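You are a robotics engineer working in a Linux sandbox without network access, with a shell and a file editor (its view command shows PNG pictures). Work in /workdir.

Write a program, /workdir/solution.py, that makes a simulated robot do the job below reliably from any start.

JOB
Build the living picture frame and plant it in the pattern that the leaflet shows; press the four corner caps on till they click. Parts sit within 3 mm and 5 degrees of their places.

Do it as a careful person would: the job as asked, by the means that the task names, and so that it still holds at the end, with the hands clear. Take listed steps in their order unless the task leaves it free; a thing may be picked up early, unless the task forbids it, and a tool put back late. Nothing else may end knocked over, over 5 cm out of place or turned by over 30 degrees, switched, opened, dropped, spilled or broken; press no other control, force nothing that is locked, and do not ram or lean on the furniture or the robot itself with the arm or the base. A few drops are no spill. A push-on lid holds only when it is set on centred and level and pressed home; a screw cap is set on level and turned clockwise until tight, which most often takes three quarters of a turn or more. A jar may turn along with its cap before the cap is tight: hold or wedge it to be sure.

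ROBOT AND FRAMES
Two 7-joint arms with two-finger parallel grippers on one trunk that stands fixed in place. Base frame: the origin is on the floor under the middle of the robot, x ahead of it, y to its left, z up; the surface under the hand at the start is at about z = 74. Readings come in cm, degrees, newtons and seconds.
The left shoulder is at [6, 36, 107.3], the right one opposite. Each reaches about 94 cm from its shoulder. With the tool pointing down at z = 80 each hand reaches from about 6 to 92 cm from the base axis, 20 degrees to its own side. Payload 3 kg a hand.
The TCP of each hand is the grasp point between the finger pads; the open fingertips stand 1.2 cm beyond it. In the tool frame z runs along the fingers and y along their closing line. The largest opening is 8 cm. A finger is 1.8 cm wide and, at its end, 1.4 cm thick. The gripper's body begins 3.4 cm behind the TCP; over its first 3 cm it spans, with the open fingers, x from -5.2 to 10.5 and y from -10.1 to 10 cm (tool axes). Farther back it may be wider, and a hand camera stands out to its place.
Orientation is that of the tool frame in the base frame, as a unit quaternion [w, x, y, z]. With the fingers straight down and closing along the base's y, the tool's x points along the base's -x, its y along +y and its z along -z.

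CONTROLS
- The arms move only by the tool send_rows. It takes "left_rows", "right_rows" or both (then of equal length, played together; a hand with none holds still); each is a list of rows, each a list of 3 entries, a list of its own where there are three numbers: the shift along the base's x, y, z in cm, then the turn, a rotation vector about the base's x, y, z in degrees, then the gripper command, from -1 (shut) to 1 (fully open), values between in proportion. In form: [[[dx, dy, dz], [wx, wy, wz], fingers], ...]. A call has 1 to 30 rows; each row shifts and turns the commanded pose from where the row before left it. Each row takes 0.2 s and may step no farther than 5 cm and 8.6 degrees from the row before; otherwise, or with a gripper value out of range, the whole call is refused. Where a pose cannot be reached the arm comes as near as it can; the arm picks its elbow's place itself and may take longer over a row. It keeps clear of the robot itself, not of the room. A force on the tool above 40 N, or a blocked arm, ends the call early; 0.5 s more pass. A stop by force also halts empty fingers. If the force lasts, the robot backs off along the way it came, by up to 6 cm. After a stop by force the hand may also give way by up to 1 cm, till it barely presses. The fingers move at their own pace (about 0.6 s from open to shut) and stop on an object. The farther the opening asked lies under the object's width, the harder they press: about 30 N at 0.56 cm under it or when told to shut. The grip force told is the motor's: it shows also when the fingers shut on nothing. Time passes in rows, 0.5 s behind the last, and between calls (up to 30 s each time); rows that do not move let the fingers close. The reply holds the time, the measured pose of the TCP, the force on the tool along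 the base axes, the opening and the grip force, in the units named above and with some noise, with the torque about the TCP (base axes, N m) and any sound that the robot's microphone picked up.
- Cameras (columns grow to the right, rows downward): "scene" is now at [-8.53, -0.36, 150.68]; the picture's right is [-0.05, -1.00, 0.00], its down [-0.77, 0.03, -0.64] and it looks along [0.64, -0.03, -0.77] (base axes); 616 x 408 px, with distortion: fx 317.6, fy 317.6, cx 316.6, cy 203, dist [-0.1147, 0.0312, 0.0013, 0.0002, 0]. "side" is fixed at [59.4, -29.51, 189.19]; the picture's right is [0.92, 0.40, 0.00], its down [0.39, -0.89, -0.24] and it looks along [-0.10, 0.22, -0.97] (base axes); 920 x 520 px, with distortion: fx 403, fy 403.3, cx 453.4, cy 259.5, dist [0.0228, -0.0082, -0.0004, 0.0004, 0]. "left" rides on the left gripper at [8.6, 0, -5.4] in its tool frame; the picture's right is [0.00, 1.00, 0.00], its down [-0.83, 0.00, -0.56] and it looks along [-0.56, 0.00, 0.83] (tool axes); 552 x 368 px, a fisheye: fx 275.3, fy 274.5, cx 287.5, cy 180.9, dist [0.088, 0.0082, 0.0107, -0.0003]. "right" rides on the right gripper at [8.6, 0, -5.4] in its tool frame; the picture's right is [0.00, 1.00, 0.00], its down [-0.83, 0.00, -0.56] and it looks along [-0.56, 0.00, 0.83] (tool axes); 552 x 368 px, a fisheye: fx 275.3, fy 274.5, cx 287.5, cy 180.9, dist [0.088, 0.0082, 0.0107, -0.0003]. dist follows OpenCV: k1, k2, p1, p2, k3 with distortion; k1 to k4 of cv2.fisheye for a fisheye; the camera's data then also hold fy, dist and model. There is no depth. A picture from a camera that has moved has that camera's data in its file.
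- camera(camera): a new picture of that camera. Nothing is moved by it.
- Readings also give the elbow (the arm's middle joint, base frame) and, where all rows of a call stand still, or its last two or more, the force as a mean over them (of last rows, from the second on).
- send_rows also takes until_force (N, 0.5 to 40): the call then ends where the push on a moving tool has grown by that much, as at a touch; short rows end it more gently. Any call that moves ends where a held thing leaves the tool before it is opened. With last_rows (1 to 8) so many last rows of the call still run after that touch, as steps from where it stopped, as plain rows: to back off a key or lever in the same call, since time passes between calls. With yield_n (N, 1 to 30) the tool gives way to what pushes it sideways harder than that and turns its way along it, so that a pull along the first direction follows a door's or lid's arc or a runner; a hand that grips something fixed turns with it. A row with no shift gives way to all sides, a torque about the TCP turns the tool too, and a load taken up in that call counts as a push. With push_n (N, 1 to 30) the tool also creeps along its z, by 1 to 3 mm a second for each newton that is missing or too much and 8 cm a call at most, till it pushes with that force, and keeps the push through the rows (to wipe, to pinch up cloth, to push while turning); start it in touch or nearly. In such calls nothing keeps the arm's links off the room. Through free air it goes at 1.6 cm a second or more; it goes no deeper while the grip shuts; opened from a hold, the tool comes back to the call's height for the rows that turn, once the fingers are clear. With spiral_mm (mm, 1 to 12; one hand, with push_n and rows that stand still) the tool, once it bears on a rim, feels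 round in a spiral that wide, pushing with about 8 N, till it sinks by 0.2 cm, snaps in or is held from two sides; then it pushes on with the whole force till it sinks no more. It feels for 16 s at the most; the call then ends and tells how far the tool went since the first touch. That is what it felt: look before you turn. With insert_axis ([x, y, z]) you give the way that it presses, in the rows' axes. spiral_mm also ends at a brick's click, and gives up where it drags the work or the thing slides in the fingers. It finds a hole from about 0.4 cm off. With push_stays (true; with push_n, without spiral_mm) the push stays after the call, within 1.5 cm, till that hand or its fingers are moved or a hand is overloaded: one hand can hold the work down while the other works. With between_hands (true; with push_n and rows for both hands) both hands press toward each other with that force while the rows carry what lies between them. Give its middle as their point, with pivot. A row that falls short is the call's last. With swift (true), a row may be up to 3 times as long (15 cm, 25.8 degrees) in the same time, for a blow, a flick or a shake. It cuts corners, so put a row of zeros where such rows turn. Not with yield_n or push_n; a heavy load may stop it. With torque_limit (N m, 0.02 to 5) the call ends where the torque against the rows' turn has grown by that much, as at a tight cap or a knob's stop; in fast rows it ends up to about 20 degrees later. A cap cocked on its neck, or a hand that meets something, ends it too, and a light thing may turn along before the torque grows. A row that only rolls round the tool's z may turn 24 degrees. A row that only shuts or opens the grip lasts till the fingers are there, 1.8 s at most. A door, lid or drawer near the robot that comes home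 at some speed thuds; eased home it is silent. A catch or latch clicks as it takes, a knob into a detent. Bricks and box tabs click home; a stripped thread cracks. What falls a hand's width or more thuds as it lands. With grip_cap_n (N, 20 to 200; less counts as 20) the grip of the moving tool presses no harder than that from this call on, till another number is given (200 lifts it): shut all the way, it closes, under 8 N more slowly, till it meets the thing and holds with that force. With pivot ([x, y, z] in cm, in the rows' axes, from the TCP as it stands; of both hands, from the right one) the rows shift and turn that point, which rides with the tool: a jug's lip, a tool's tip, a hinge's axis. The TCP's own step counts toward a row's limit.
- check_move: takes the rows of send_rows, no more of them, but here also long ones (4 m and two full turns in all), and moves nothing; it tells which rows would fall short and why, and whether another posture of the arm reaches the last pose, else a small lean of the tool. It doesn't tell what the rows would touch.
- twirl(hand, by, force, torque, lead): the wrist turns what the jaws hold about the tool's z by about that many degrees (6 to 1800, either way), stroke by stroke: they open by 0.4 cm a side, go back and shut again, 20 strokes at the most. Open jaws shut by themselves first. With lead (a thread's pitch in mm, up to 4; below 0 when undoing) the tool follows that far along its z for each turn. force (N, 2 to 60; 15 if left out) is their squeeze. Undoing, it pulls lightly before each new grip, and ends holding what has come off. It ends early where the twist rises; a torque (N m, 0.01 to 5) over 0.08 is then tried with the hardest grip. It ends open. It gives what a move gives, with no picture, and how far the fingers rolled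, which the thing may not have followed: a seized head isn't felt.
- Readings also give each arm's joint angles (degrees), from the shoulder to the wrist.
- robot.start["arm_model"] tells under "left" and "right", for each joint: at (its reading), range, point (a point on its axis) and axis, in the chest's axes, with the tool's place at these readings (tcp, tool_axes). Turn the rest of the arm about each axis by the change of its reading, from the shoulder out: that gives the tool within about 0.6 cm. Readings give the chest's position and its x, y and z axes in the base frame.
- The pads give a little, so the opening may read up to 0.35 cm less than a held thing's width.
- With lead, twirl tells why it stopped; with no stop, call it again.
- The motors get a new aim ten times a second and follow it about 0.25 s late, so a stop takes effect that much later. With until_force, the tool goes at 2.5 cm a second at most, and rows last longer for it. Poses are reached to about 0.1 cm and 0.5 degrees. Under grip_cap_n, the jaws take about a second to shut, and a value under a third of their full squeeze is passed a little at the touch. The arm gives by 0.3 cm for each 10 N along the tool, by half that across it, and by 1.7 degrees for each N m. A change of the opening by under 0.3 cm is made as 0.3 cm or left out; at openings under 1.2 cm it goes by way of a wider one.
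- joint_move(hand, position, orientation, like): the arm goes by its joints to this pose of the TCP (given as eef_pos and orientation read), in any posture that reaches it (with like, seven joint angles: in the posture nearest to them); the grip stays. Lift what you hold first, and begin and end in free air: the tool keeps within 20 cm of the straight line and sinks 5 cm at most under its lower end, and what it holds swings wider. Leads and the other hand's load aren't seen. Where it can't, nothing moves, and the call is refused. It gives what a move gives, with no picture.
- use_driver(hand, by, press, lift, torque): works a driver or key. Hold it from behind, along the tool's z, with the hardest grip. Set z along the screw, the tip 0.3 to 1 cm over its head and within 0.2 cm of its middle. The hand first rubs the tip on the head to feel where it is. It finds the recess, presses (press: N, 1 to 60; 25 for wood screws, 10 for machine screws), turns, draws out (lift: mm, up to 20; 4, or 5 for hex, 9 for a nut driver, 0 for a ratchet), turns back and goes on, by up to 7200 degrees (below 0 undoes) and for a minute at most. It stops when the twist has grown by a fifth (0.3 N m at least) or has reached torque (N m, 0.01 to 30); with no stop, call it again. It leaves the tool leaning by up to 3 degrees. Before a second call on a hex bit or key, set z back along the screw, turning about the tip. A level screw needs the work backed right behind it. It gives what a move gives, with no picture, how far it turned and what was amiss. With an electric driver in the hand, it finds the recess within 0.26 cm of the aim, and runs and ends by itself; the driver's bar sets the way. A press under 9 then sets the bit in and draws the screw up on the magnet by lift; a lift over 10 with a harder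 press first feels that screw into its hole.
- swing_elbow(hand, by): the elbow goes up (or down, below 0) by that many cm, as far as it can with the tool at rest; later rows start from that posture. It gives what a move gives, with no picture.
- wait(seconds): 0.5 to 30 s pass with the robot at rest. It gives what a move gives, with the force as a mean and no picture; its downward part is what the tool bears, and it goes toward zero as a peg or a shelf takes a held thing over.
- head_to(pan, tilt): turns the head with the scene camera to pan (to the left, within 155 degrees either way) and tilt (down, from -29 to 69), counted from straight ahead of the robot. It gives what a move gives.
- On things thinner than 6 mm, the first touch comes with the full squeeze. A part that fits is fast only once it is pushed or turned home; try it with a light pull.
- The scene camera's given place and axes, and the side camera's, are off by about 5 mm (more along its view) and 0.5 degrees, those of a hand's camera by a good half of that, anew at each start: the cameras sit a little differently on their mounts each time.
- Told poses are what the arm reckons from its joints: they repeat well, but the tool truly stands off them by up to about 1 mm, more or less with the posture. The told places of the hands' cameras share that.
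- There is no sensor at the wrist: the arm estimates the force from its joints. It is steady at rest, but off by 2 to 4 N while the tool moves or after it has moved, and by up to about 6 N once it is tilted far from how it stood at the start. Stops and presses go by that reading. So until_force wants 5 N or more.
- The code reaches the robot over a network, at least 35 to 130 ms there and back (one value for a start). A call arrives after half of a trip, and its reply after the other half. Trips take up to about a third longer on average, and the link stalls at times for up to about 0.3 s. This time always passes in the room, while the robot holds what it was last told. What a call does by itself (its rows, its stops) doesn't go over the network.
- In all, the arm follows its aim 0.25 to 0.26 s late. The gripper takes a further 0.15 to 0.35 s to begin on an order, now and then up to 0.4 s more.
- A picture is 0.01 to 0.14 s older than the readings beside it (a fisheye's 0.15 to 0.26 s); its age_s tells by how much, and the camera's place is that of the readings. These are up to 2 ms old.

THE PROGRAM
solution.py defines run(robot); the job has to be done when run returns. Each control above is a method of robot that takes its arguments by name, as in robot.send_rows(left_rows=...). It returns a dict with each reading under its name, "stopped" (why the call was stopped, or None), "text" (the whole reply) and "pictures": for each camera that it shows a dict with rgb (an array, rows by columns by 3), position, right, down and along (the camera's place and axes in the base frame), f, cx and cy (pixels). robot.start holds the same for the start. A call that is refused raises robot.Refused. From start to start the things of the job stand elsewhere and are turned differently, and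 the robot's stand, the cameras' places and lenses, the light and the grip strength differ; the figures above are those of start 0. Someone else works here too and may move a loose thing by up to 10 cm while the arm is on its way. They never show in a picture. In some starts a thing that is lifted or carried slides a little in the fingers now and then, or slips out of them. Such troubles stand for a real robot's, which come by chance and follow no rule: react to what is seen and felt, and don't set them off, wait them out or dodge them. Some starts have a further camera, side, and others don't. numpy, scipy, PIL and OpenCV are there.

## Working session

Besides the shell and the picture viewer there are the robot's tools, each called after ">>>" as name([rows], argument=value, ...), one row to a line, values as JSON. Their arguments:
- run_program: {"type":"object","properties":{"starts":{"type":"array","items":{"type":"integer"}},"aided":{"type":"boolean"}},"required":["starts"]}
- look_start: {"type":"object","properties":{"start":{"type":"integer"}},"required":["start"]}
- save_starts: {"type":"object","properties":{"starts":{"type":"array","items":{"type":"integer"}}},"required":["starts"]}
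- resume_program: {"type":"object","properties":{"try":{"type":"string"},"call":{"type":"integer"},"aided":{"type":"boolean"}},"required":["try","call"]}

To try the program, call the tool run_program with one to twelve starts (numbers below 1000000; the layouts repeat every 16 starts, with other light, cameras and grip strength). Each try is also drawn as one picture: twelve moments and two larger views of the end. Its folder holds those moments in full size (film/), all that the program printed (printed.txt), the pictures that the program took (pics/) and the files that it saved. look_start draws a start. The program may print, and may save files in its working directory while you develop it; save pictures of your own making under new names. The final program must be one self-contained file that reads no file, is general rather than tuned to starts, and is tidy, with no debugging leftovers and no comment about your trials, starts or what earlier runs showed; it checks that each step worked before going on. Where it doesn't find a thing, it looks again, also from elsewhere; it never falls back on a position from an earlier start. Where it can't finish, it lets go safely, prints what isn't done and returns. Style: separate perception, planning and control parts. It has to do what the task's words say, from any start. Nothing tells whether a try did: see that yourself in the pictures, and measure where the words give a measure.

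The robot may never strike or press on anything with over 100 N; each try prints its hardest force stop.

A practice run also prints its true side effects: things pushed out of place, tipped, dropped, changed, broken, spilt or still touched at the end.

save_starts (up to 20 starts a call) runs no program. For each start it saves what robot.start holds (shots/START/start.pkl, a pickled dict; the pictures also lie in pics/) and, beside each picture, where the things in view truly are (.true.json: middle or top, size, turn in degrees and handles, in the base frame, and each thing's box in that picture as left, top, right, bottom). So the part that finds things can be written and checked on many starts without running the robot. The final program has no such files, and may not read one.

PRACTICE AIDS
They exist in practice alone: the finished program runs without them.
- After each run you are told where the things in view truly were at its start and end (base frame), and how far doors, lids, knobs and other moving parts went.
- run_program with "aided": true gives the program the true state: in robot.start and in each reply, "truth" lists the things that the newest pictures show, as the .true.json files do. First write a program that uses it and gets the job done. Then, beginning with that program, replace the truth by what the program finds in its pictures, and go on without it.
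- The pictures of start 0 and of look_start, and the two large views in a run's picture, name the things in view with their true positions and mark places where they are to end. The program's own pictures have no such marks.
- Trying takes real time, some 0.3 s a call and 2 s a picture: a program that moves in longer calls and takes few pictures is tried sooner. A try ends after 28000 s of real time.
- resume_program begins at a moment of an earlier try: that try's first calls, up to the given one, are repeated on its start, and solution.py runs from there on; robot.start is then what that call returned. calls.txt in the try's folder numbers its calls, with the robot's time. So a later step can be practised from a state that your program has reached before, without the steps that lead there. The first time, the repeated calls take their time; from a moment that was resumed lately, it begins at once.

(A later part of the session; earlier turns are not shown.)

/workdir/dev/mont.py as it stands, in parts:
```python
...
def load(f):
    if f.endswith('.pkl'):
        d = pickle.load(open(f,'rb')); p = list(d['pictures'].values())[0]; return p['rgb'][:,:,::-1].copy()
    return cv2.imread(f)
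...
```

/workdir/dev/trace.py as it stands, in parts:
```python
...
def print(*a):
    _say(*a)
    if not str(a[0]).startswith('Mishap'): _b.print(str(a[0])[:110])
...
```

```bash
cd /workdir; cat src/70_control.py src/75_skills.py
```

```text
# ======================================================================
# Control: one arm
# ======================================================================

STRIDE, SWIVEL = 3.2, 7.5   # the longest shift and turn of a row in free air
TOUCH, FIRM = 8.0, 25.0     # newtons
PRESS_STEP = 0.22
GENTLE_GRIP, FULL_GRIP = 20, 200


class Mishap(Exception):
    """A step did not go as planned. It names the place that is worth a new look, and a part that got lost."""

    def __init__(self, message, place=None, lost=None):
        super().__init__(message)
        self.place, self.lost = place, lost


class Stranger(Mishap):
    """Something that is not on the list of parts lies where the hand is to go."""


def steps_between(poses):
    return np.c_[np.diff(poses[:, :3, 3], axis=0), rotation_vector(poses[1:] @ inverse(poses[:-1]))]


def pace_out(path, stride):
    """The shifts and turns of rows that follow the path, with a soft start and a soft end."""
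    steps = steps_between(path)
    effort = np.maximum(np.linalg.norm(steps[:, :3], axis=1) / stride, np.linalg.norm(steps[:, 3:], axis=1) / SWIVEL)
    spent = np.r_[0, np.cumsum(effort + 1e-9)]
    for count in itertools.count(1):
        speeds = np.minimum(0.4 * np.minimum(np.arange(count) + 1, np.arange(count, 0, -1)), 1)
        if speeds.sum() >= spent[-1]:
            break
    marks = np.interp(np.r_[0, np.cumsum(speeds)] * spent[-1] / speeds.sum(), spent, np.arange(len(path)))
    index = np.minimum(marks.astype(int), len(steps) - 1)
    rest = small_motion(steps[index] * (marks - index)[:, None])
    return steps_between(make_pose(rest[:, :3, :3] @ path[index, :3, :3], path[index, :3, 3] + rest[:, :3, 3]))


def between_pads(kind, pose):
    """Where closing fingers leave a part that had this pose in the tool's frame: centred and square to them."""
    poses = pose @ kind.twins
    axes = np.concatenate([poses[:, :3, :3], -poses[:, :3, :3]]).transpose(0, 2, 1).reshape(-1, 3)
    pose = turned_in_place(pose, swing(axes[axes[:, 1].argmax()], Y))
    return shift(0, -pose[1, 3], 0) @ pose


class Arm:
    """An arm with its gripper and its camera, and the part that it holds."""

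    def __init__(self, robot, name):
        self.robot, self.name = robot, name
        self.reach = Reach(np.add(robot.start["arm_model"][name]["point"][1], robot.start["chest position"]))
        self.eye = Eye()
        self.bias = np.zeros(3)          # where this arm reckons the board to be, less where the scene has it
        self.load, self.grasp, self.held_width = None, np.eye(4), 0.0
        self.heard = ""
        self.read(robot.start)
        self.opening = self.width

    @property
    def body(self):
        """The hand and its load, in the tool's frame."""
        load = self.load.kind.solid.moved(inverse(self.grasp)) if self.load else Boxes()
        return hand_boxes(max(self.width, self.opening)) + load

    def read(self, reply):
        attitude = Rotation.from_quat(np.roll(reply[f"{self.name}_orientation"], -1)).as_matrix()
        self.pose = make_pose(attitude, reply[f"{self.name}_eef_pos"])
        self.width, self.force = reply[f"{self.name}_grip_width"], np.array(reply[f"{self.name}_ft_force"])
        self.stopped = reply.get("stopped") or ""
        self.heard += " ".join(line for line in reply.get("text", "").splitlines() if "heard" in line)
        if part := self.load:
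            part.pose = self.pose @ inverse(self.grasp)
            if self.width < self.held_width - 0.5 or "left the tool" in self.stopped:
                self.load = None
                raise Mishap(f"the {part.kind.name} slipped out of the fingers", part.place, part)

    def send(self, steps, **options):
        grip = float(np.clip(self.opening / 4 - 1, -1, 1))
        rows = [[step[:3], step[3:], grip] for step in np.asarray(steps, float).tolist()]
        for first in range(0, len(rows), 30):
            self.read(self.robot.send_rows(**{f"{self.name}_rows": rows[first:first + 30]}, **options))
            if self.stopped:
                break

    def follow(self, path, stride=STRIDE):
        self.send(pace_out(path, stride))
        if not self.stopped and distance(self.pose, path[-1]) > 0.4:
            self.send(pace_out(np.array([self.pose, path[-1]]), stride))
        if self.stopped or distance(self.pose, path[-1]) > 1.0:
            raise Mishap(f"the {self.name} arm did not get through: {self.stopped or 'it fell short'}")

    def go(self, goal, stride=STRIDE):
        self.follow(np.array([self.pose, goal]), stride)

    def feel(self, goal, force=TOUCH, stride=0.3):
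        """Moves towards the goal until something pushes back this hard; tells whether something did."""
        self.send(pace_out(np.array([self.pose, goal]), stride), until_force=force)
        return bool(self.stopped)

    def feel_for_way(self, radius_mm):
        """Bears down lightly and feels round in a small spiral until what the hand holds sinks in."""
        self.send(np.zeros((4, 6)), push_n=10, spiral_mm=radius_mm, insert_axis=[0, 0, -1])

    def bear_down(self, force):
        """Presses down until something snaps home or this force is reached, and eases off again."""
        steps, self.stopped = 0, ""
        while "snap" not in self.heard and not self.stopped and steps < 12 and self.force[2] < force:
            self.send([(0, 0, -PRESS_STEP, 0, 0, 0)])
            steps += 1
        if steps > 1 and not self.stopped:
            self.send([(0, 0, (steps - 1) * PRESS_STEP, 0, 0, 0)])

    def settle(self):
        for _ in range(4):
            before = self.pose
            self.read(self.robot.wait(seconds=0.6))
            if distance(before, self.pose) < 0.05:
                break

    def look(self):
        self.settle()
        picture = self.robot.camera(camera=self.name)["pictures"][self.name]
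        return View(picture, self.eye, self.pose[:3, 3], self.width)

    def set_opening(self, opening, **options):
        self.opening = opening
        self.send(np.zeros((1, 6)), **options)

    def take_hold(self, part, width):
        """Shuts the fingers on a part and checks its width."""
        self.set_opening(0.0, grip_cap_n=GENTLE_GRIP if part.kind is PLUG else FULL_GRIP)
        self.settle()
        if not -0.4 < self.width - width < 0.3:
            raise Mishap(f"the fingers did not close on the {part.kind.name}", part.place, part)
        self.load, self.held_width = part, self.width
        self.grasp = inverse(between_pads(part.kind, inverse(self.pose) @ part.pose))

    def let_go(self, opening):
        self.load = None
        self.set_opening(opening)
# ======================================================================
# Control: what the two hands can do
# ======================================================================

NUDGES = [(0, 0), (0, 0), (0.07, 0.07), (-0.07, -0.07)]   # the aims that are tried for a tight fit


class Hands:
    """Moves both arms about the scene: to look, to pick parts up and to put them in."""

    def __init__(self, arms, scene):
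        self.arms, self.scene, self.bench = arms, scene, scene.bench

    def other(self, arm):
        return self.arms[arm is self.arms[0]]

    def nearest(self, point):
        return min(self.arms, key=lambda arm: np.linalg.norm(arm.reach.shoulder - point))

    def board_for(self, arm):
        return shift(arm.bias) @ self.bench.board

    def follow_board(self, arm, view, unsure):
        """Corrects the board's pose from a close picture; tells whether the board is still about there."""
        board = self.scene.board_in([view], self.board_for(arm), unsure.grown(0.6))
        if board is not None:
            self.scene.move_board(shift(-arm.bias) @ board)
        return board is not None

    def surroundings(self, arm):
        other = self.other(arm)
        return self.scene.obstacles(arm.load) + self.bench.clutter + other.body.moved(other.pose)

    def route(self, arm, goal):
        return find_route(arm.reach, arm.pose, goal, arm.body, self.surroundings(arm), self.bench.site[0, 3] - 10)

    def travel(self, arm, goal, opening=None):
        if opening is not None:
            arm.opening = opening
        if (path := self.route(arm, goal)) is None:
            raise Mishap(f"there is no free way for the {arm.name} hand")
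        arm.follow(path)

    def park(self, arm):
        home = shift(37, 38 * arm.reach.side, self.bench.level + 27) @ POINTING_DOWN
        if distance(arm.pose, home) > 2:
            self.travel(arm, home)

    def look_at(self, arm, target, span, yaw, pitch):
        """A picture of the target from about this distance and direction, as a list that is empty without one."""
        self.park(self.other(arm))
        arm.opening = 8.0
        pose = vantage(arm.reach, target, span, yaw, pitch, self.surroundings(arm))
        if pose is None or (path := self.route(arm, pose)) is None:
            return []
        arm.follow(path)
        return [arm.look()]

    def look_around(self, arm, target, span, start=0):
        """Pictures of the target from four sides."""
        side = arm.reach.side
        directions = ((0, 25), (side * 75, 5), (0, -15), (side * -70, 5))
        return [view for yaw, pitch in directions for view in self.look_at(arm, target, span, yaw + start, pitch)]

    def touch_board(self, arm, board):
        """The height of the board's top, felt with the shut fingers."""
        contact = raised(board @ shift(-3.5, 0, 0) @ POINTING_DOWN, FINGERTIP)
        self.travel(arm, raised(contact, 8), 0.0)
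        arm.go(raised(contact, 1.5))
        touched = arm.feel(raised(contact, -1.2), stride=0.2)
        level = arm.pose[2, 3] - FINGERTIP
        arm.go(raised(contact, 8))
        return level if touched and abs(level - board[2, 3]) < 1.0 else None

    def back_off(self, arm, height=HOVER):
        """Takes the hand up, or back along its fingers if they are open and lean far."""
        tilted = not arm.load and angle_between(arm.pose[:3, 2], -Z) > 35
        arm.go(drawn_back(arm.pose, height) if tilted else raised(arm.pose, height), 1.6)

    # ---------------------------------------------------------------- taking a part

    def pick(self, leg, part, wary=True):
        arm, scene = leg.arm, self.scene
        self.park(self.other(arm))
        self.travel(arm, drawn_back(leg.tool_at(part)), leg.opening)
        view, expected = arm.look(), part.pose
        if not scene.track(part, view):
            raise Mishap(f"the {part.kind.name} is no longer where it was", part.place, part)
        if wary and scene.stranger_near(part.place, view):
            raise Stranger(f"something new lies by the {part.kind.name}", part.place)
        tool = leg.tool_at(part)
        free = hand_boxes(leg.opening).clearance(scene.obstacles(part), tool[None])[0] > 0
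        if not free or distance(expected, part.pose) > 0.5:
            raise Mishap(f"the {part.kind.name} lies otherwise than planned for")
        self.grasp(leg, part)
        arm.go(raised(arm.pose, 2.0), 0.8)
        arm.go(raised(arm.pose, max(self.bench.level + CARRY_LEVEL - part.boxes.corners()[..., 2].min(), 1)), 2.0)

    def grasp(self, leg, part):
        arm, tool = leg.arm, leg.tool_at(part)
        arm.go(drawn_back(tool, HOVER - 0.8))
        if arm.feel(drawn_back(tool, 0.6), stride=0.5) or arm.feel(tool) and distance(arm.pose, tool) > 0.25:
            raise Mishap(f"the fingers met something on their way to the {part.kind.name}", part.place)
        arm.take_hold(part, leg.width)

    def check_load(self, arm):
        """Takes a picture and reads from it how the part sits in the fingers."""
        view = arm.look()
        self.scene.track_held(arm.load, view)
        arm.grasp = inverse(arm.load.pose) @ view.tool
        return view

    def hand_over(self, first, second, part):
        giver, taker = first.arm, second.arm
        self.travel(giver, first.goal @ giver.grasp)
        self.check_load(giver)
        self.travel(taker, drawn_back(second.tool_at(part)), second.opening)
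        if not self.scene.track(part, taker.look(), hand_boxes(giver.width).moved(giver.pose)):
            raise Mishap(f"the {taker.name} hand cannot see the {part.kind.name} that it is to take")
        self.grasp(second, part)
        giver.let_go(first.opening)
        giver.go(drawn_back(giver.pose), 1.6)
        self.park(giver)

    # ---------------------------------------------------------------- putting a part down

    def hover_over(self, arm, goal):
        lowest = arm.load.kind.solid.moved(goal).corners()[..., 2].min()
        self.travel(arm, raised(goal @ arm.grasp, self.bench.level + CARRY_LEVEL - lowest))

    def set_down(self, arm, goal):
        part = arm.load
        self.hover_over(arm, goal)
        arm.go(raised(goal @ arm.grasp, 2.5), 2.0)
        if arm.feel(raised(goal @ arm.grasp, -0.4)):
            arm.go(raised(arm.pose, 0.3))
        arm.let_go(release_opening(part.kind, arm.width))
        self.back_off(arm)

    def line_up(self, arm, slot, goal):
        """Brings the held part just over its way into the slot; turns its goal from the board's frame into the arm's."""
        self.hover_over(arm, self.board_for(arm) @ goal)
        if not self.follow_board(arm, self.check_load(arm), arm.load.boxes):
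            raise Mishap("the board is not where it was", self.bench.board[:3, 3])
        entry = slot.kind.entry + (slot.pose - goal)[2, 3]
        goal = self.board_for(arm) @ goal
        for height in (1.3, 0.8, 0.35):
            if arm.feel(raised(goal @ arm.grasp, entry + height), stride=0.5):
                raise Mishap(f"something is in the way of the {slot}", goal[:3, 3])
        return goal

    def put_in(self, arm, slot, goal):
        part, width, slot.tried = arm.load, arm.held_width, True
        seat_it = {CAP: self.seat_cap, PLUG: self.lower_plug}.get(slot.kind, self.seat_slat)
        for nudge in NUDGES:
            aim = self.line_up(arm, slot, shift(*nudge, 0) @ goal)
            clear, arm.heard = arm.pose, ""
            if seat_it(arm, aim):
                break
            arm.go(raised(arm.pose, clear[2, 3] - arm.pose[2, 3] + 1.0), 0.6)
        else:
            raise Mishap(f"the {slot} does not go in", aim[:3, 3])
        if slot.kind is CAP and "snap" in arm.heard:
            self.scene.seat(slot, part)
            slot.clicked = True
        arm.let_go(release_opening(slot.kind, width + 0.05))
        arm.settle()
        self.back_off(arm)
        if not slot.done:
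            self.check_seat(arm, slot, part)

    def lower_into(self, arm, goal):
        """Lowers the held part until it bears on something; gives how far it then stands over its goal."""
        arm.feel(raised(arm.pose, (goal - arm.load.pose)[2, 3] - 0.5))
        if 0.3 < (arm.load.pose - goal)[2, 3] < arm.load.kind.entry + 0.3:
            arm.feel_for_way(2.5)
        return (arm.load.pose - goal)[2, 3]

    def seat_slat(self, arm, goal):
        if self.lower_into(arm, goal) > 0.2:
            return False
        arm.go(raised(arm.pose, 0.25))
        self.check_load(arm)
        ends = np.array([X, -X]) * arm.load.kind.half[0]
        return (carry(arm.load.pose, ends) - carry(goal, ends))[:, 2].max() < 0.8

    def seat_cap(self, arm, goal):
        on_pin = self.lower_into(arm, goal) < 0.45 or "snap" in arm.heard
        if on_pin:
            arm.bear_down(FIRM)
        return on_pin

    def lower_plug(self, arm, goal):
        if arm.feel(goal @ arm.grasp):
            arm.go(raised(arm.pose, 0.3))
        return (arm.load.pose - goal)[2, 3] < 0.7

    def check_seat(self, arm, slot, part):
        """Looks whether a part sits in its slot, from other sides too if one picture leaves doubt."""
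        views = [arm.look()]
        self.follow_board(arm, views[0], slot.kind.solid.moved(self.bench.board @ slot.pose))
        board = self.board_for(arm)
        for turned in (None, 60, -60):
            if turned:
                views += self.look_at(arm, raised(board @ slot.pose, 2)[:3, 3], 19, turned, 15)
            if self.scene.examine(slot, part, views, board):
                return self.scene.seat(slot, part)
        raise Mishap(f"the {slot} does not sit in its place", part.place, part)

    def press(self, arm, tool, force):
        """Sets the shut fingertips on a part and presses it down."""
        self.park(self.other(arm))
        self.travel(arm, raised(tool, 4), 0.0)
        arm.heard = ""
        touched = arm.feel(raised(tool, -2.5))
        if touched:
            arm.bear_down(force)
        arm.go(raised(tool, HOVER), 1.6)
        return touched
```

```bash
cd /workdir; cat src/80_job.py; cat dev/trace.py; cat dev/env.py; cat dev/replay.py dev/ed.py dev/build.py
```

```text
# ======================================================================
# The job
# ======================================================================

TRIES_PER_SLOT = 10
# Where each hand looks on its own side of the board: x, y outwards, the yaw outwards and the pitch.
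SURVEY = ((-13, 25, 0, 20), (-12, 43, 40, 15), (3, 43, -30, 15), (21, 42, 0, 5), (20, 30, -25, 0), (4, 26, 45, 10))


class Unfinished(Exception):
    """The job cannot be taken any further."""


def find_board(robot):
    """The board's rough pose, from the head's camera; the head turns while it is not in sight."""
    picture = robot.start["pictures"]["scene"]
    for pan, tilt in ((0, 45), (15, 55), (-15, 55), (0, 35), (None, None)):
        if (board := spot_board(View(picture, Eye()))) is not None:
            return board
        if pan is not None:
            robot.head_to(pan=pan, tilt=tilt)
            picture = robot.camera(camera="scene")["pictures"]["scene"]
    raise Unfinished("the base board is not to be seen")


class Job:
    def __init__(self, robot):
        self.arms = [Arm(robot, "left"), Arm(robot, "right")]
        self.bench = Bench(find_board(robot))
        self.scene = Scene(self.bench)
        self.hands = Hands(self.arms, self.scene)
        self.doubts = []        # places that need a new look

    # ---------------------------------------------------------------- getting to know the place

    def measure_board(self, arm):
        """Finds the board exactly with this hand, by sight and by touch; gives its pose and the pictures."""
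        views = []
        for start in (0, 25, -25):
            views += self.hands.look_around(arm, self.bench.board[:3, 3], 25, start)
            if views and (board := calibrate_on_board(self.bench.board, views)) is not None:
                self.bench.site = self.bench.board = board
                if (level := self.hands.touch_board(arm, board)) is not None:
                    board = calibrate_on_board(raised(board, level - board[2, 3]), views, level_known=True)
                    if board is not None:
                        self.bench.site = self.bench.board = board
                        return board, views
        raise Unfinished(f"the {arm.name} hand cannot make out the base board")

    def read_leaflet(self, arm):
        for x, y, z, span, yaw in ((17, -14, 4, 22, 0), (18, -12, 5, 27, 10), (22, 0, 11, 34, 0), (18, 12, 5, 26, 0)):
            for view in self.hands.look_at(arm, carry(self.bench.site, np.array([x, y, z])), span, yaw, -10):
                if pattern := read_pattern(self.bench.leaflet, view):
                    return pattern
        raise Unfinished("the leaflet's pattern cannot be read")

    def survey_side(self, arm, turned=0):
        side = arm.reach.side
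        return [view for x, y, yaw, pitch in SURVEY for view in self.hands.look_at(
            arm, carry(self.bench.site, np.array([x, side * y, 0])), 29, side * (yaw + turned), pitch)]

    def search_side(self, arm, views):
        corners = carry(self.bench.site, np.array([(-25, arm.reach.side * y, 0) for y in (-15, 59)]))[:, :2]
        self.scene.search(views, corners.min(0), corners.max(0) + (58, 0))

    def prepare(self):
        left, right = self.arms
        boards, views = {}, {}
        for arm in self.arms:
            boards[arm], views[arm] = self.measure_board(arm)
            views[arm] += self.survey_side(arm)
        left.bias = (boards[left] - boards[right])[:3, 3]
        self.scene.adopt(self.read_leaflet(right))
        self.bench.mat = measure_mat(self.bench.site, views[left] + views[right])
        for arm in (right, left):
            self.search_side(arm, views[arm])
        self.search_everywhere(30)
        for part in self.scene.parts:
            if part.kind in (LONG_DIVIDER, SHORT_DIVIDER) and part.tilt < 10:
                self.bench.add_stand(part)

    def search_near(self, place, turned=0):
        """Looks again at the parts round a place, and for missing ones there."""
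        target = np.r_[place[:2], self.bench.level]
        arm = self.hands.nearest(target)
        views = self.hands.look_around(arm, target, 26, turned)
        if len(views) > 1:
            if distance(shift(target), self.bench.board) < 16:
                board = self.scene.board_among(views, self.hands.board_for(arm))
                self.scene.move_board(self.bench.board if board is None else shift(-arm.bias) @ board)
            self.scene.search(views, target[:2] - 19, target[:2] + 19)

    def search_everywhere(self, turned):
        """Looks over the whole bench as long as a part is missing."""
        for arm in self.arms if self.scene.missing(PLUG) else self.arms[::-1]:
            if any(map(self.scene.missing, KINDS)):
                views = self.survey_side(arm, turned) + self.hands.look_around(arm, self.bench.board[:3, 3], 28, turned)
                self.search_side(arm, views)

    # ---------------------------------------------------------------- building

    def transfer(self, plan, wary):
        hands, last = self.hands, plan.legs[-1]
        goal_on_board = inverse(self.bench.board) @ last.goal
        hands.pick(plan.legs[0], plan.part, wary)
        if len(plan.legs) > 1:
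            hands.hand_over(*plan.legs, plan.part)
        if plan.slot:
            hands.put_in(last.arm, plan.slot, goal_on_board)
        else:
            hands.set_down(last.arm, last.goal)
            self.doubt(plan.part.place, plan.part)

    def press(self, plan):
        touched = self.hands.press(plan.arm, plan.tool, FIRM if plan.part.kind is CAP else TOUCH)
        if plan.slot.part and touched:
            plan.slot.clicked = True
        else:
            plan.slot.part = None
            self.doubt(plan.part.place, plan.part)

    def doubt(self, place, part=None):
        """Notes a place for a new look, and that a part's pose is no longer known."""
        self.scene.forget(part)
        if place is not None and all(np.linalg.norm((place - other)[:2]) > 5 for other in self.doubts):
            self.doubts.append(place)

    def free_hands(self):
        """Takes both hands up out of the way, and lays down what one of them still holds."""
        for arm in sorted(self.arms, key=lambda arm: bool(arm.load)):
            if not arm.load and arm.opening < arm.width + 0.3:
                arm.set_opening(min(arm.width + 0.9, 8.0))
            low = self.bench.level + CARRY_LEVEL - arm.body.moved(arm.pose).corners()[..., 2].min()
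            if low > 1:
                self.hands.back_off(arm, low)
            if part := arm.load:
                self.hands.park(self.hands.other(arm))
                self.hands.set_down(arm, plan_lay_down(self.scene, arm))
                self.doubt(part.place, part)

    def take_stock(self, turned):
        """Frees the hands and clears up what is in doubt."""
        self.free_hands()
        if self.doubts:
            while self.doubts:
                self.search_near(self.doubts.pop(), turned)
            self.search_everywhere(turned)

    def advance(self):
        """Gets one more slot done, getting over mishaps on the way."""
        slots, wary = self.scene.open_slots, True
        for attempt in range(TRIES_PER_SLOT):
            turned = (0, 20, -20, 35)[attempt // 2 % 4]
            try:
                if attempt:
                    self.take_stock(turned)
                if not any(slot.done for slot in slots):
                    plan = plan_next(self.scene, self.arms)
                    if isinstance(plan, Transfer):
                        self.transfer(plan, wary)
                    elif plan:
                        self.press(plan)
                    else:
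                        self.doubt_parts_for(slots)
            except Mishap as mishap:
                print(f"Mishap: {mishap}.")
                self.doubt(mishap.place, mishap.lost)
                wary = wary and not isinstance(mishap, Stranger)
            else:
                if any(slot.done for slot in slots):
                    return
        raise Unfinished(f"no way was found to put in the {slots[0]}")

    def doubt_parts_for(self, slots):
        """With no plan for these slots, their parts may lie otherwise than thought."""
        self.doubt(self.bench.board[:3, 3])
        for part in self.scene.loose:
            if any(slot.takes(part) for slot in slots):
                self.doubt(part.place, part)

    def build(self):
        while self.scene.open_slots:
            self.advance()

    def withdraw(self):
        for _ in range(3):
            try:
                self.free_hands()
                for arm in self.arms:
                    self.hands.park(arm)
                return
            except Mishap as mishap:
                print(f"Mishap: {mishap}.")


def run(robot):
    job = None
    try:
        job = Job(robot)
        job.prepare()
        job.build()
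        print("The frame is built and planted.")
    except (Unfinished, Mishap, robot.Refused) as reason:
        undone = [str(slot) for slot in job.scene.slots if not slot.done] if job else []
        print(f"Stopped, because {reason}. Not in place: {'; '.join(undone) or 'any of the parts'}.")
    if job:
        job.withdraw()
# ---- development tracer (never part of the final file)
import pickle as _pickle, time as _time, resource as _resource, traceback as _traceback
np.set_printoptions(precision=2, suppress=True, linewidth=200)
class _Logged:
    def __init__(s, robot):
        s.r, s.start, s.Refused, s.n, s.pics, s.t, s.truth = robot, robot.start, robot.Refused, 0, 0, 0.0, None
        s.f = open('log.pkl', 'wb') if 'REPLAY' not in globals() else None
        s.dump(('start', {}, robot.start))
    def dump(s, e):
        r = {k: v for k, v in e[2].items() if k != 'text'}; r['text'] = '\n'.join(l for l in e[2].get('text', '').splitlines() if 'heard' in l or e[0] == 'check_move')
        if 'pictures' in r: r['pictures'] = {c: {k: v for k, v in p.items() if k != 'rgb'} for c, p in r['pictures'].items()}
        if s.f: _pickle.dump((e[0], e[1], r), s.f); s.f.flush()
    def __getattr__(s, name):
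        def call(**kw):
            r = getattr(s.r, name)(**kw); s.n += 1; s.pics += name == 'camera'; s.t = r.get('time', s.t)
            if name == 'camera': s.truth = r.get('truth')
            s.dump((name, kw, r))
            if 'spiral_mm' in kw: _say('  spiral', r.get('stopped'), [l for l in r['text'].splitlines() if not l.startswith(('left_', 'right_', 'chest', 'head', 'time'))])
            heard = [l for l in r.get('text', '').splitlines() if 'heard' in l]
            if heard or (r.get('stopped') and 'as much as was asked' not in r['stopped']): _say('!!', heard, r.get('stopped'))
            return r
        return call
_R = None; _J = None
import builtins as _b, sys as _sys
_out = open('trace.txt', 'w') if 'REPLAY' not in globals() else _sys.stdout
def _say(*a): _b.print('[%d p%d %.0fs]' % (_R.n, _R.pics, _R.t), *a, file=_out, flush=True)
def print(*a):
    _say(*a)
    if not str(a[0]).startswith('Mishap'): _b.print(str(a[0])[:110])
def _six(p): return np.r_[p[:3, 3], rotation_vector(p)]
class _P(_pickle.Pickler):
    def persistent_id(s, o):
        if isinstance(o, type) and o in (Scene, Bench, Part, Slot, Boxes): return ('class', o.__name__)
        if isinstance(o, Kind): return ('kind', o.name)
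        if isinstance(o, View): return ('view', o.pic, o.args, o.eye.correction.tolist(), o.eye.mat_colour.tolist())
_snaps = open('snaps.pkl', 'wb')
def _keep(name, *a):
    import io; b = io.BytesIO(); _P(b).dump(a); _pickle.dump((name, _R.n, _R.pics, b.getvalue()), _snaps); _snaps.flush()
def _wrap(owner, name, before=None, after=None):
    get, put = (owner.get, owner.__setitem__) if isinstance(owner, dict) else (lambda n: getattr(owner, n), lambda n, v: setattr(owner, n, v))
    f = get(name)
    def g(*a, **k):
        t = _time.process_time(); b = before(*a, **k) if before else None
        r = f(*a, **k)
        if after: after(r, b, _time.process_time() - t, *a, **k)
        return r
    put(name, g)
def _leg(l, part):
    a, b, r = l.tool_at(part), l.goal @ l.grasp, l.arm.reach
    return f'{l.arm.name[0]} c{l.cost:.1f} o{l.opening:.1f} k{l.skew:.0f} g{l.grasp[:3,3].round(1).tolist()} yaw {r.yaw_and_roll(a)[0]:.0f}>{r.yaw_and_roll(b)[0]:.0f} tilt {angle_between(a[:3,2],-Z):.0f}>{angle_between(b[:3,2],-Z):.0f}'
def _part(p): return f'{p.plant} {p.kind.name} {p.place.round(1).tolist()} t{p.tilt:.0f}'.strip()
_G = globals()
_wrap(_G, 'calibrate_on_board', after=lambda r, b, t, g, v, **k: _say('cal', None if r is None else _six(r), _six(v[0].eye.correction), len(v)))
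_wrap(_G, 'measure_mat', after=lambda r, *a: _say('mat', r))
_wrap(_G, 'read_pattern', after=lambda r, *a: _say('pattern', r))
def _plan(r): return [None] if r is None else [_part(r.part), '->', r.slot, *([_leg(l, r.part) for l in r.legs] if isinstance(r, Transfer) else ['PRESS'])]
_wrap(_G, 'plan_next', after=lambda r, b, t, *a: _say('PLAN %.1fs' % t, *_plan(r)))
_wrap(_G, 'plan_next', lambda s, arms: _keep('plan', s))
def _tag(v, b, t, a): v.pic, v.args = _R.pics, (a.pose[:3, 3].tolist(), a.width)
_wrap(Arm, 'look', after=_tag)
for _n in ('search', 'track', 'track_held', 'board_in', 'board_among', 'examine', 'stranger_near'): _wrap(Scene, _n, lambda *a, _n=_n: _keep(_n, *a))
_wrap(Scene, 'board_among', after=lambda r, b, t, s, v, bd: _say('  among %.1fs' % t, None if r is None else _six(inverse(bd) @ r)[[0, 1, 5]]))
_wrap(_G, 'soil_share', after=lambda r, *a: _say('  soil %.2f' % r))
_wrap(Scene, 'search', lambda s, *a: list(s.parts), lambda r, b, t, s, *a: _say('search %.1fs' % t, 'dropped', [_part(p) for p in b if p not in s.parts], 'new', [_part(p) for p in s.parts if p not in b], 'missing', [k.name for k in KINDS if s.missing(k)], 'MB', _resource.getrusage(0).ru_maxrss // 1024))
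_wrap(Scene, 'track', lambda s, p, *a: p.pose, lambda r, b, t, s, p, v, *a: _say('  track', r, _six(inverse(b) @ p.pose), 'sup %.2f' % support(p.kind, p.pose, [v], s.blockers(p), True)))
_wrap(Scene, 'track_held', lambda s, p, *a: p.pose, lambda r, b, t, s, p, v: _say('  held', _six(inverse(v.tool) @ p.pose @ inverse(b) @ v.tool), 'sup %.2f' % support(p.kind, p.pose, [v], expected=True)))
_wrap(Scene, 'board_in', after=lambda r, b, t, s, v, bd, u=Boxes(): _say('  board', None if r is None else _six(inverse(bd) @ r)[[0, 1, 5]], '%.2f' % support(s.assembly, bd if r is None else r, v, u + boxes_of(p for p in s.parts if p in s.loose or not p.kind.is_slat).grown(.25), True), _six(inverse(s.bench.site) @ s.bench.board)[[0, 1, 5]]))
_wrap(Scene, 'examine', after=lambda r, b, t, s, slot, p, v, bd: _say('  examine', r, len(v), (p.pose - bd @ slot.pose)[:3, 3], np.array(slot.misfit(bd, p.pose))))
_wrap(Arm, 'take_hold', after=lambda r, b, t, a, p, w: _say('  hold %.2f' % a.width))
_wrap(Hands, 'line_up', after=lambda r, b, t, h, a, *x: _say('  lined', (a.load.pose - r)[:2, 3], rotation_vector(a.load.pose @ inverse(r))))
_wrap(Hands, 'lower_into', after=lambda r, b, t, h, a, g: _say('  rise %.2f' % r, (a.load.pose - g)[:2, 3], 'F', a.force))
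_wrap(Hands, 'touch_board', after=lambda r, *a: _say('touch', r))
_run = run
def run(robot):
    global _R
    _R = _Logged(robot)
    try:
        _run(_R)
        if 'truth' in robot.start: _R.camera(camera='scene')
    except Exception as e:
        _say(_traceback.format_exc()); _b.print('CRASH', repr(e)[:150])
    finally: _say('END cpu %.0f' % _time.process_time(), 'MB', _resource.getrusage(0).ru_maxrss // 1024)
import os
os.environ['OMP_NUM_THREADS']='1'; os.environ['OPENBLAS_NUM_THREADS']='1'
import sys, glob, pickle, json, time
sys.path.insert(0,'/workdir/dev')
for _f in sorted(glob.glob('/workdir/src/*.py')): exec(compile(open(_f).read(), _f, 'exec'), globals())
from mont import mont
np.set_printoptions(precision=2, suppress=True, linewidth=190)
def load_view(f, eyes):
    d = pickle.load(open(f,'rb')); h,p = list(d['pictures'].items())[0]
    if h=='scene': return View(p, eyes.setdefault(h,Eye()))
    return View(p, eyes.setdefault(h,Eye()), d['last'][h+'_eef_pos'], d['last'][h+'_grip_width'])
def truth(s): return json.load(open(f'/workdir/shots/{s%16}/pics/000_scene.true.json'))['things']
def true_board(s):
    c=[t for t in truth(s) if t['name']=='long divider'][0]['centre']; return shift(c[0]+15.5,c[1],76.1)
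def draw(view, items, scale=2, blockers=None, gamma=0.75):
    im = cv2.resize((255*(view.rgb[:,:,::-1]/255.)**gamma).astype(np.uint8),None,fx=scale,fy=scale,interpolation=cv2.INTER_CUBIC)
    for kind,pose in items:
        t = Trace(kind,pose,view,blockers or Boxes())
        for p,o in zip(t.pixels,t.outline): cv2.circle(im,tuple(np.round((p+.5)*scale-.5).astype(int).tolist()),1,(255,0,255) if o else (255,255,0),-1)
    return im
def six(p): return np.r_[p[:3,3], rotation_vector(p)]
STARTS=[17,18,19,20,21,25,27,30,31]
def kind_of(name):
    return LONG_SIDE if name=='long frame side' else SHORT_SIDE if name=='short frame side' else LONG_DIVIDER if name=='long divider' else SHORT_DIVIDER if name=='short divider' else PLUG if 'plug' in name else None
def true_parts(s):
    out=[]
    for t in truth(s):
        k=kind_of(t['name'])
        if k is None: continue
        p=shift(t['centre'])@turn(Z,t['yaw'])
        if k is PLUG: p=p@shift(0,0,1.5-t['size'][2]/2)
        out.append((k,p,t['name'],t['tilt']))
    return out
def calibrated(s):
    cal=pickle.load(open('/workdir/dev/cal.pkl','rb')); eyes={'left':Eye(),'right':Eye()}
    eyes['left'].correction=cal[s,'L'][1]; eyes['right'].correction=cal[s,'R'][1]
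    eyes['left'].mat_colour=cal[s,'L'][2]; eyes['right'].mat_colour=cal[s,'R'][2]
    return eyes, cal[s,'R'][0]
PAL=dict(mat=(0,90,0),table=(230,230,230),grey=(130,130,130),red=(0,0,255),pale=(0,170,255),soil=(0,0,0),brass=(255,255,0),gold=(0,255,255),green=(100,255,100),blue=(255,80,0),purple=(255,0,200))
def classmap(v): return np.uint8(np.clip(sum(v.material(m)[...,None]*PAL[m] for m in MATERIALS),0,255))
def DEBUG(*a): pass
def perr(kind,a,b):
    d=inverse(a)@b; ang=min(np.linalg.norm(rotation_vector(d@t)) for t in kind.twins); return np.r_[b[:3,3]-a[:3,3],ang]
def png_view(f, eye, opening):
    d=json.load(open(f[:-3]+'json')); d['rgb']=cv2.imread(f)[:,:,::-1]; v=View(d,eye)
    return View(d,eye,(v.told@inverse(CAMERA_MOUNT))[:3,3],opening)
def crop(view, items, point, half=45, scale=5, blockers=None):
    im=draw(view,items,scale,blockers); c=(view.project(np.asarray(point))*scale).astype(int); h=half*scale
    im=cv2.copyMakeBorder(im,h,h,h,h,0); c=np.clip(c,0,np.array(im.shape[1::-1])-2*h); return im[c[1]:c[1]+2*h,c[0]:c[0]+2*h]
def read_log(run):
    run=run if '/' in run else glob.glob(f'/workdir/runs/{run}*')[-1]
    out=[]; f=open(run+'/log.pkl','rb')
    while True:
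        try: out.append(pickle.load(f))
        except EOFError: break
    fs=sorted(glob.glob(run+'/pics/*.png'),key=lambda f:int(os.path.basename(f).split('_')[0])); fs=[f for f in fs if not os.path.basename(f).startswith('000_')]
    for n,(name,kw,r) in enumerate(out):
        for c,p in (r.get('pictures') or {}).items():
            p['file']=run+f'/pics/000_{c}.png' if n==0 else fs.pop(0) if fs else None
    return out

import io
def snaps(run, name=None):
    """yields (name, call, pic, loader); loader() gives the call's arguments"""
    run='/workdir/runs/'+run; f=open(run+'/snaps.pkl','rb')
    fs=sorted(glob.glob(run+'/pics/*.png'),key=lambda f:int(os.path.basename(f).split('_')[0])); fs=[x for x in fs if not os.path.basename(x).startswith('000_')]
    class U(pickle.Unpickler):
        def persistent_load(s,p):
            if p[0]=='class': return globals()[p[1]]
            if p[0]=='kind': return {k.name:k for k in KINDS+(BOARD,)}[p[1]]
            e=Eye(); e.correction=np.array(p[3]); e.mat_colour=np.array(p[4]); x=fs[p[1]-1]
            d=json.load(open(x[:-3]+'json')); d['rgb']=cv2.imread(x)[:,:,::-1]; v=View(d,e,*p[2]); v.pic=p[1]; v.file=x; return v
    while True:
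        try: n,c,p,b=pickle.load(f)
        except EOFError: return
        if name is None or n==name: yield n,c,p,(lambda b=b: U(io.BytesIO(b)).load())
# usage: replay.py RUN  -- runs the present solution.py against a logged run (smoke test); output in /tmp/replay
import sys, os, runpy, numpy as np, cv2
sys.path.insert(0,'/workdir/dev')
from env import read_log
L=read_log('/workdir/runs/'+sys.argv[1])
def full(r):
    for p in (r.get('pictures') or {}).values():
        if p.get('file') and os.path.exists(p['file']): p['rgb']=cv2.imread(p['file'])[:,:,::-1]
    return r
class R:
    class Refused(Exception): pass
    start=full(L[0][2]); n=0
    def __getattr__(s,name):
        def call(**kw):
            R.n+=1
            if R.n>=len(L) or L[R.n][0]!=name: raise SystemExit(f'diverged at {R.n} of {len(L)}: {name}')
            return full(dict(L[R.n][2]))
        return call
os.makedirs('/tmp/replay',exist_ok=True); os.chdir('/tmp/replay')
runpy.run_path('/workdir/solution.py')['run'](R())
def ed(f, *pairs):
    p='/workdir/'+f; s=open(p).read()
    for a,b in zip(pairs[::2],pairs[1::2]):
        assert s.count(a)==1,(f,s.count(a),a[:80]); s=s.replace(a,b)
    open(p,'w').write(s)
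def between(f,a,b,new):
    p='/workdir/'+f; s=open(p).read(); assert s.count(a)==1,(f,s.count(a),a); i=s.index(a); j=s.index(b,i+1) if b else len(s)
    open(p,'w').write(s[:i]+new+s[j:])
import glob, sys
def source(extra=()):
    return '\n\n'.join(open(f).read() for f in sorted(glob.glob('/workdir/src/*.py')) + list(extra))
if __name__ == '__main__':
    s = source(sys.argv[1:]); compile(s, 'solution.py', 'exec'); open('/workdir/solution.py', 'w').write(s); print(len(s.splitlines()), 'lines')
```

```bash
cd /workdir; ls runs; cat dev/blk.py; python3 dev/blk.py 011 013 | head -80; cat dev/tr.sh; cat dev/lg.py
```

```text
002_start1
007_start0
008_start17
008_start18
008_start19
008_start20
008_start21
008_start25
008_start27
008_start30
008_start31
009_start0
010_start0
010_start1
010_start10
010_start4
010_start7
010_start8
011_start0
011_start1
011_start10
011_start12
011_start4
011_start7
013_start15
013_start2
013_start3
014_start3
import sys,re,glob,pickle,numpy as np
from collections import Counter
tot=Counter()
for run in sorted(sum((glob.glob(f'/workdir/runs/{a}*') for a in sys.argv[1:]),[])):
    f=open(run+'/log.pkl','rb'); L=[]
    while True:
        try: L.append(pickle.load(f))
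        except EOFError: break
    kind=None; first=False
    for l in open(run+'/trace.txt'):
        m=re.match(r'\[(\d+) p\d+ \d+s\] +(\S+) (.*)',l)
        if not m: continue
        n=int(m[1])
        if m[2]=='PLAN': kind=re.sub(r'^\S+ (.*?) \[.*',r'\1',m[3]); first=True
        if m[2]=='held': held=m[3]
        if m[2]=='lined': lined=m[3]
        if m[2]=='rise' and first:
            first=False; tot[kind]+=1
            if 'spiral_mm' in L[n][1]:
                h='right' if 'right_rows' in L[n][1] else 'left'; r=float(m[3].split()[0])
                print(run[14:],n,kind,'first %.2f'%(r+L[n-1][2][h+'_eef_pos'][2]-L[n][2][h+'_eef_pos'][2]),'then',re.sub(' +',' ',m[3].split('F')[0]),'held',re.sub(' +',' ',held))
print(tot)
011_start1 145 short side first 1.88 then -0.01 [ 0.07 -0.27]  held [ 0.04 0.01 -0.01 0.06 -0.1 -0.28] sup 0.74
011_start1 172 short side first 2.03 then 0.02 [ 0.01 -0.18]  held [ 0.03 0. -0.01 0.06 -0.23 -0.14] sup 0.82
011_start10 297 cap first 0.81 then -0.02 [0.15 0.03]  held [ -0.03 0.01 0.13 -0.38 -12.85 0.1 ] sup 0.82
011_start10 327 long divider first 1.32 then -0.05 [-0.2 -0.19]  held [ 0.01 0.01 -0. 0.07 0.13 0.37] sup 0.75
011_start10 410 short divider first 3.40 then 3.37 [-0.13 0.05]  held [ 0.05 0.01 -0.01 0.01 0.65 0.07] sup 0.61
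011_start10 493 short divider first 3.40 then 3.37 [ 0.05 -0.35]  held [0.02 0.01 0. 0.02 0.03 0.36] sup 0.61
011_start10 582 short divider first 3.89 then 3.43 [-0.15 0.21]  held [ 0.12 0. -0.11 0.09 3.14 0.04] sup 0.61
011_start10 670 short divider first 3.38 then 3.35 [ 0.17 -0.12]  held [ 0.07 0.01 0. -0.07 -0.09 0.38] sup 0.72
011_start10 756 short divider first 3.35 then 3.32 [ 0.16 -0.09]  held [ 0.04 0.01 0. 0.02 -0.04 0.43] sup 0.69
011_start12 252 cap first 1.61 then 1.60 [-0.12 0. ]  held [ 0.03 0.01 -0.1 -0.3 -1.13 0.09] sup 0.68
011_start12 343 cap first 1.70 then 1.66 [-0.11 0.08]  held [ 0.14 0.01 -0.19 -0.33 -0.33 0.09] sup 0.69
011_start12 431 cap first 1.59 then 1.56 [-0.11 -0.01]  held [-0.01 0.01 -0.11 -0.19 -0.57 -0.01] sup 0.69
011_start12 528 cap first 1.70 then 1.70 [-0.12 0. ]  held [ 0.2 0.01 -0.22 -0.06 -0.29 -0.01] sup 0.68
011_start7 97 long side first 4.75 then -0.02 [0.31 0.16]  held [ 0.02 0.01 -0.01 0.09 0.51 -0.04] sup 0.81
013_start15 178 short side first 1.52 then 1.08 [-0.4 0.25]  held [-0.02 -0.01 -0.06 0.02 1.13 -0.23] sup 0.61
013_start2 261 cap first 0.72 then -0.17 [0.16 0.12]  held [-0.29 -0. 0.16 0.08 1.39 0.09] sup 0.81
013_start2 393 long divider first 0.41 then -0.04 [-0.66 -0.46]  held [-0.02 0. -0. 0.02 0.05 -0.01] sup 0.70
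Counter({'long side': 25, 'cap': 25, 'short side': 15, 'short divider': 15, 'long divider': 4})
#!/bin/bash
# usage: tr.sh run from_call to_call [width]
awk -v a=$2 -v b=$3 '{n=substr($1,2)+0; if(n>=a&&n<=b) print}' /workdir/runs/$1/trace.txt | sed -e 's/of the board//; s/the commanded pose.*//; s/  */ /g; s/-0\. /0 /g; s/0\. /0 /g; s/ p\([0-9]*\) [0-9]*s\]/ p\1]/' | cut -c1-${4:-150}
import sys; sys.path.insert(0,'/workdir/dev')
import pickle, glob, numpy as np
from scipy.spatial.transform import Rotation
np.set_printoptions(precision=2, suppress=True, linewidth=200)
run=glob.glob(f'/workdir/runs/{sys.argv[1]}')[-1]; a,b=int(sys.argv[2]),int(sys.argv[3]); h=sys.argv[4] if len(sys.argv)>4 else 'right'
f=open(run+'/log.pkl','rb'); L=[]
while True:
    try: L.append(pickle.load(f))
    except EOFError: break
for n in range(a,min(b+1,len(L))):
    name,kw,r=L[n]
    if h+'_eef_pos' not in r: print(n,name); continue
    rows=kw.get(h+'_rows'); s=np.sum([x[0] for x in rows],0) if rows else ''
    R=Rotation.from_quat(np.roll(r[h+'_orientation'],-1))*Rotation.from_euler('y',180,degrees=True).inv()
    extra=(np.array(r[h+'_joint angles']).round(), np.array(r[h+'_elbow']).round()) if len(sys.argv)>5 else ('F',np.array(r[h+'_ft_force']),'w',r[h+'_grip_width'])
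    print(n,name[:4],'%.1f'%r['time'],s,np.array(r[h+'_eef_pos']),R.as_rotvec(degrees=True).round(1),*extra,(r.get('stopped') or '')[:20],r.get('text','')[:20])
```

```bash
cd /workdir; ls runs/013_start2 | head -20; for f in runs/013_start2/*.txt runs/013_start2/*.json; do echo "== $f"; head -c 900 $f; done 2>/dev/null | cut -c1-260 | head -70; ls dev
```

```text
calls.txt
film
film.png
log.pkl
pics
printed.txt
snaps.pkl
solution.py
trace.txt
== runs/013_start2/calls.txt
1 3.0 s send_rows
2 5.6 s send_rows
3 6.7 s wait
4 6.8 s camera
5 9.8 s send_rows
6 10.9 s wait
7 11.0 s camera
8 13.9 s send_rows
9 15.1 s wait
10 15.1 s camera
11 18.1 s send_rows
12 19.2 s wait
13 19.3 s camera
14 22.6 s send_rows
15 24.0 s send_rows
16 26.9 s send_rows
17 28.4 s send_rows
18 31.3 s send_rows
19 32.5 s wait
20 33.6 s wait
21 33.7 s camera
22 35.6 s send_rows
23 36.8 s wait
24 36.9 s camera
25 39.6 s send_rows
26 40.8 s wait
27 40.9 s camera
28 42.8 s send_rows
29 44.0 s wait
30 44.0 s camera
31 45.8 s send_rows
32 47.0 s wait
33 48.1 s wait
34 48.1 s camera
35 51.1 s send_rows
36 52.3 s wait
37 52.3 s camera
38 55.1 s send_rows
39 59.2 s send_rows
40 60.4 s wait
41 61.5 s wait
42 61.6 s camera
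43 64.0 s send_rows
44 65.1 s wait
45 65.2 s camera
46 67.5 s send_rows
47 68.7 s wait
48 68.7 s camera
49 71.7 s send_rows
50 72.8 s wait
51 74.0 s wait
52 74.0 s camera
53 77.== runs/013_start2/printed.txt
The frame is built and planted.
== runs/013_start2/trace.txt
[13 p4 19s] cal [62.04  5.52 76.05  0.    0.01  0.12] [-0.06  0.15 -0.06 -0.27 -0.05  0.08] 4
[17 p4 28s] touch 76.11999999999999
[17 p4 28s] cal [62.04  5.52 76.12  0.    0.03  0.12] [-0.06  0.19 -0.11 -0.25 -0.05  0.08] 4
[52 p14 74s] cal [62.08  5.44 76.04  0.01  0.03 -0.06] [ 0.16 -0.21 -0.04  0.    0.1  -0.03] 4
[56 p14 83s] touch 76.1
[56 p14 83s] cal [62.08  5.44 76.1   0.01  0.05 -0.06] [ 0.15 -0.18 -0.09  0.02  0.12 -0.03] 4
[78 p21 109s] pattern ['purple', 'blue', 'gold', 'green', 'green', 'gold', 'blue', 'purple']
[78 p21 109s] mat [-21.12  34.62 -44.88  45.12]
[78 p21 109s] search 11.1s dropped [] new ['long side [60.1, -14.1, 76.9] t0', 'long side [60.1, -19.6, 76.9] t0', 'short side [66.5, -30.3, 76.9] t0', 'short side [81.1, -36.4, 76.9] t0', 'long divider [46.6, 5.5, 76.8] t0', 'short divider [49.6, -26.1, 76.6]
ba2.pkl
ba_cam.pkl
ba_tool.pkl
blk.py
build.py
c1.py
c2.py
c3.py
c4.py
cal.pkl
chk1.py
chk2.py
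chk3.py
chk4.py
chk5.py
chk6.py
cmd.py
cmd2.py
colours.pkl
ed.py
elb.py
env.py
ex1.py
ex2.py
ex3.py
ex4.py
ex5.py
exlib.py
lg.py
meas.py
mont.py
pv.py
replay.py
t1.py
t2.py
t3.py
t4.py
t5.py
t6.py
t7.py
t8.py
t9.py
tr.sh
trace.py
```

```bash
cd /workdir; cat > dev/judge.py <<'EOF'
# usage: judge.py prefix... ; aided runs only: misfit of every part against the frame's own pose
import sys; sys.path.insert(0,'/workdir/dev')
import pickle, glob, numpy as np
np.set_printoptions(precision=2, suppress=True, linewidth=200)
def log(run):
    f=open(run+'/log.pkl','rb'); L=[]
    while True:
        try: L.append(pickle.load(f))
        except EOFError: return L
for run in sorted(sum((glob.glob(f'/workdir/runs/{a}*') for a in sys.argv[1:]),[])):
    L=log(run); T=L[-1][2].get('truth')
    if not T: print(run[14:],'no truth'); continue
    T=T['things'] if isinstance(T,dict) else T
    if len(sys.argv)==2 and 'start' in sys.argv[1]: print(T[0])
    by=lambda n:[t for t in T if n in t['name']]
    sides=by('frame side'); c=np.mean([t['centre'] for t in sides],0); yaw=np.mean([(t['yaw']+45)%90-45 for t in by('long frame')])
    R=np.array([[np.cos(np.radians(yaw)),np.sin(np.radians(yaw))],[-np.sin(np.radians(yaw)),np.cos(np.radians(yaw))]])
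    out=[]; worst=0
    for n,spots,z in (('long frame',[(6.4,0),(-6.4,0)],78.1),('short frame',[(0,12.2),(0,-12.2)],78.1),('long div',[(0,0)],77.6),('short div',[(0,0),(0,5.8),(0,-5.8)],77.8),('plug',[(x,y) for x in (2.9,-2.9) for y in (8.7,2.9,-2.9,-8.7)],79.0)):
        e=[]
        for t in by(n):
            p=R@(np.array(t['centre'])-c)[:2]; d=min((p-s for s in np.array(spots)),key=np.linalg.norm)
            e.append((np.linalg.norm(d),t['centre'][2]-z,abs((t['yaw']-yaw+45)%90-45),t['tilt']))
        e=np.array(e).reshape(-1,4); out.append(f"{n}({len(e)}) "+(' '.join('%.2f'%v for v in np.abs(e).max(0)) if len(e) else ''))
    print(run[14:],'%.0fs'%(L[-2][2].get('time',0)),'|'.join(out))
EOF
python3 dev/judge.py 013_start2; python3 dev/judge.py 010 011 013
```

```text
{'name': 'long frame side', 'centre': [55.0, 5.3, 78.1], 'size': [26.4, 2.0, 4.0], 'yaw': 90.0, 'tilt': 0, 'foot_top_z': [76.1, 80.1]}
013_start2 1079s long frame(2) 0.10 0.00 0.00 0.00|short frame(2) 0.07 0.00 1.00 0.00|long div(1) 0.03 0.00 0.00 0.00|short div(3) 0.13 0.00 0.00 0.00|plug(8) 0.20 0.10 1.00 0.00Traceback (most recent call last):
  File "/workdir/dev/judge.py", line 11, in <module>
    L=log(run); T=L[-1][2].get('truth')
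  File "/workdir/dev/judge.py", line 6, in log
    f=open(run+'/log.pkl','rb'); L=[]
FileNotFoundError: [Errno 2] No such file or directory: '/workdir/runs/010_start0/log.pkl'
```

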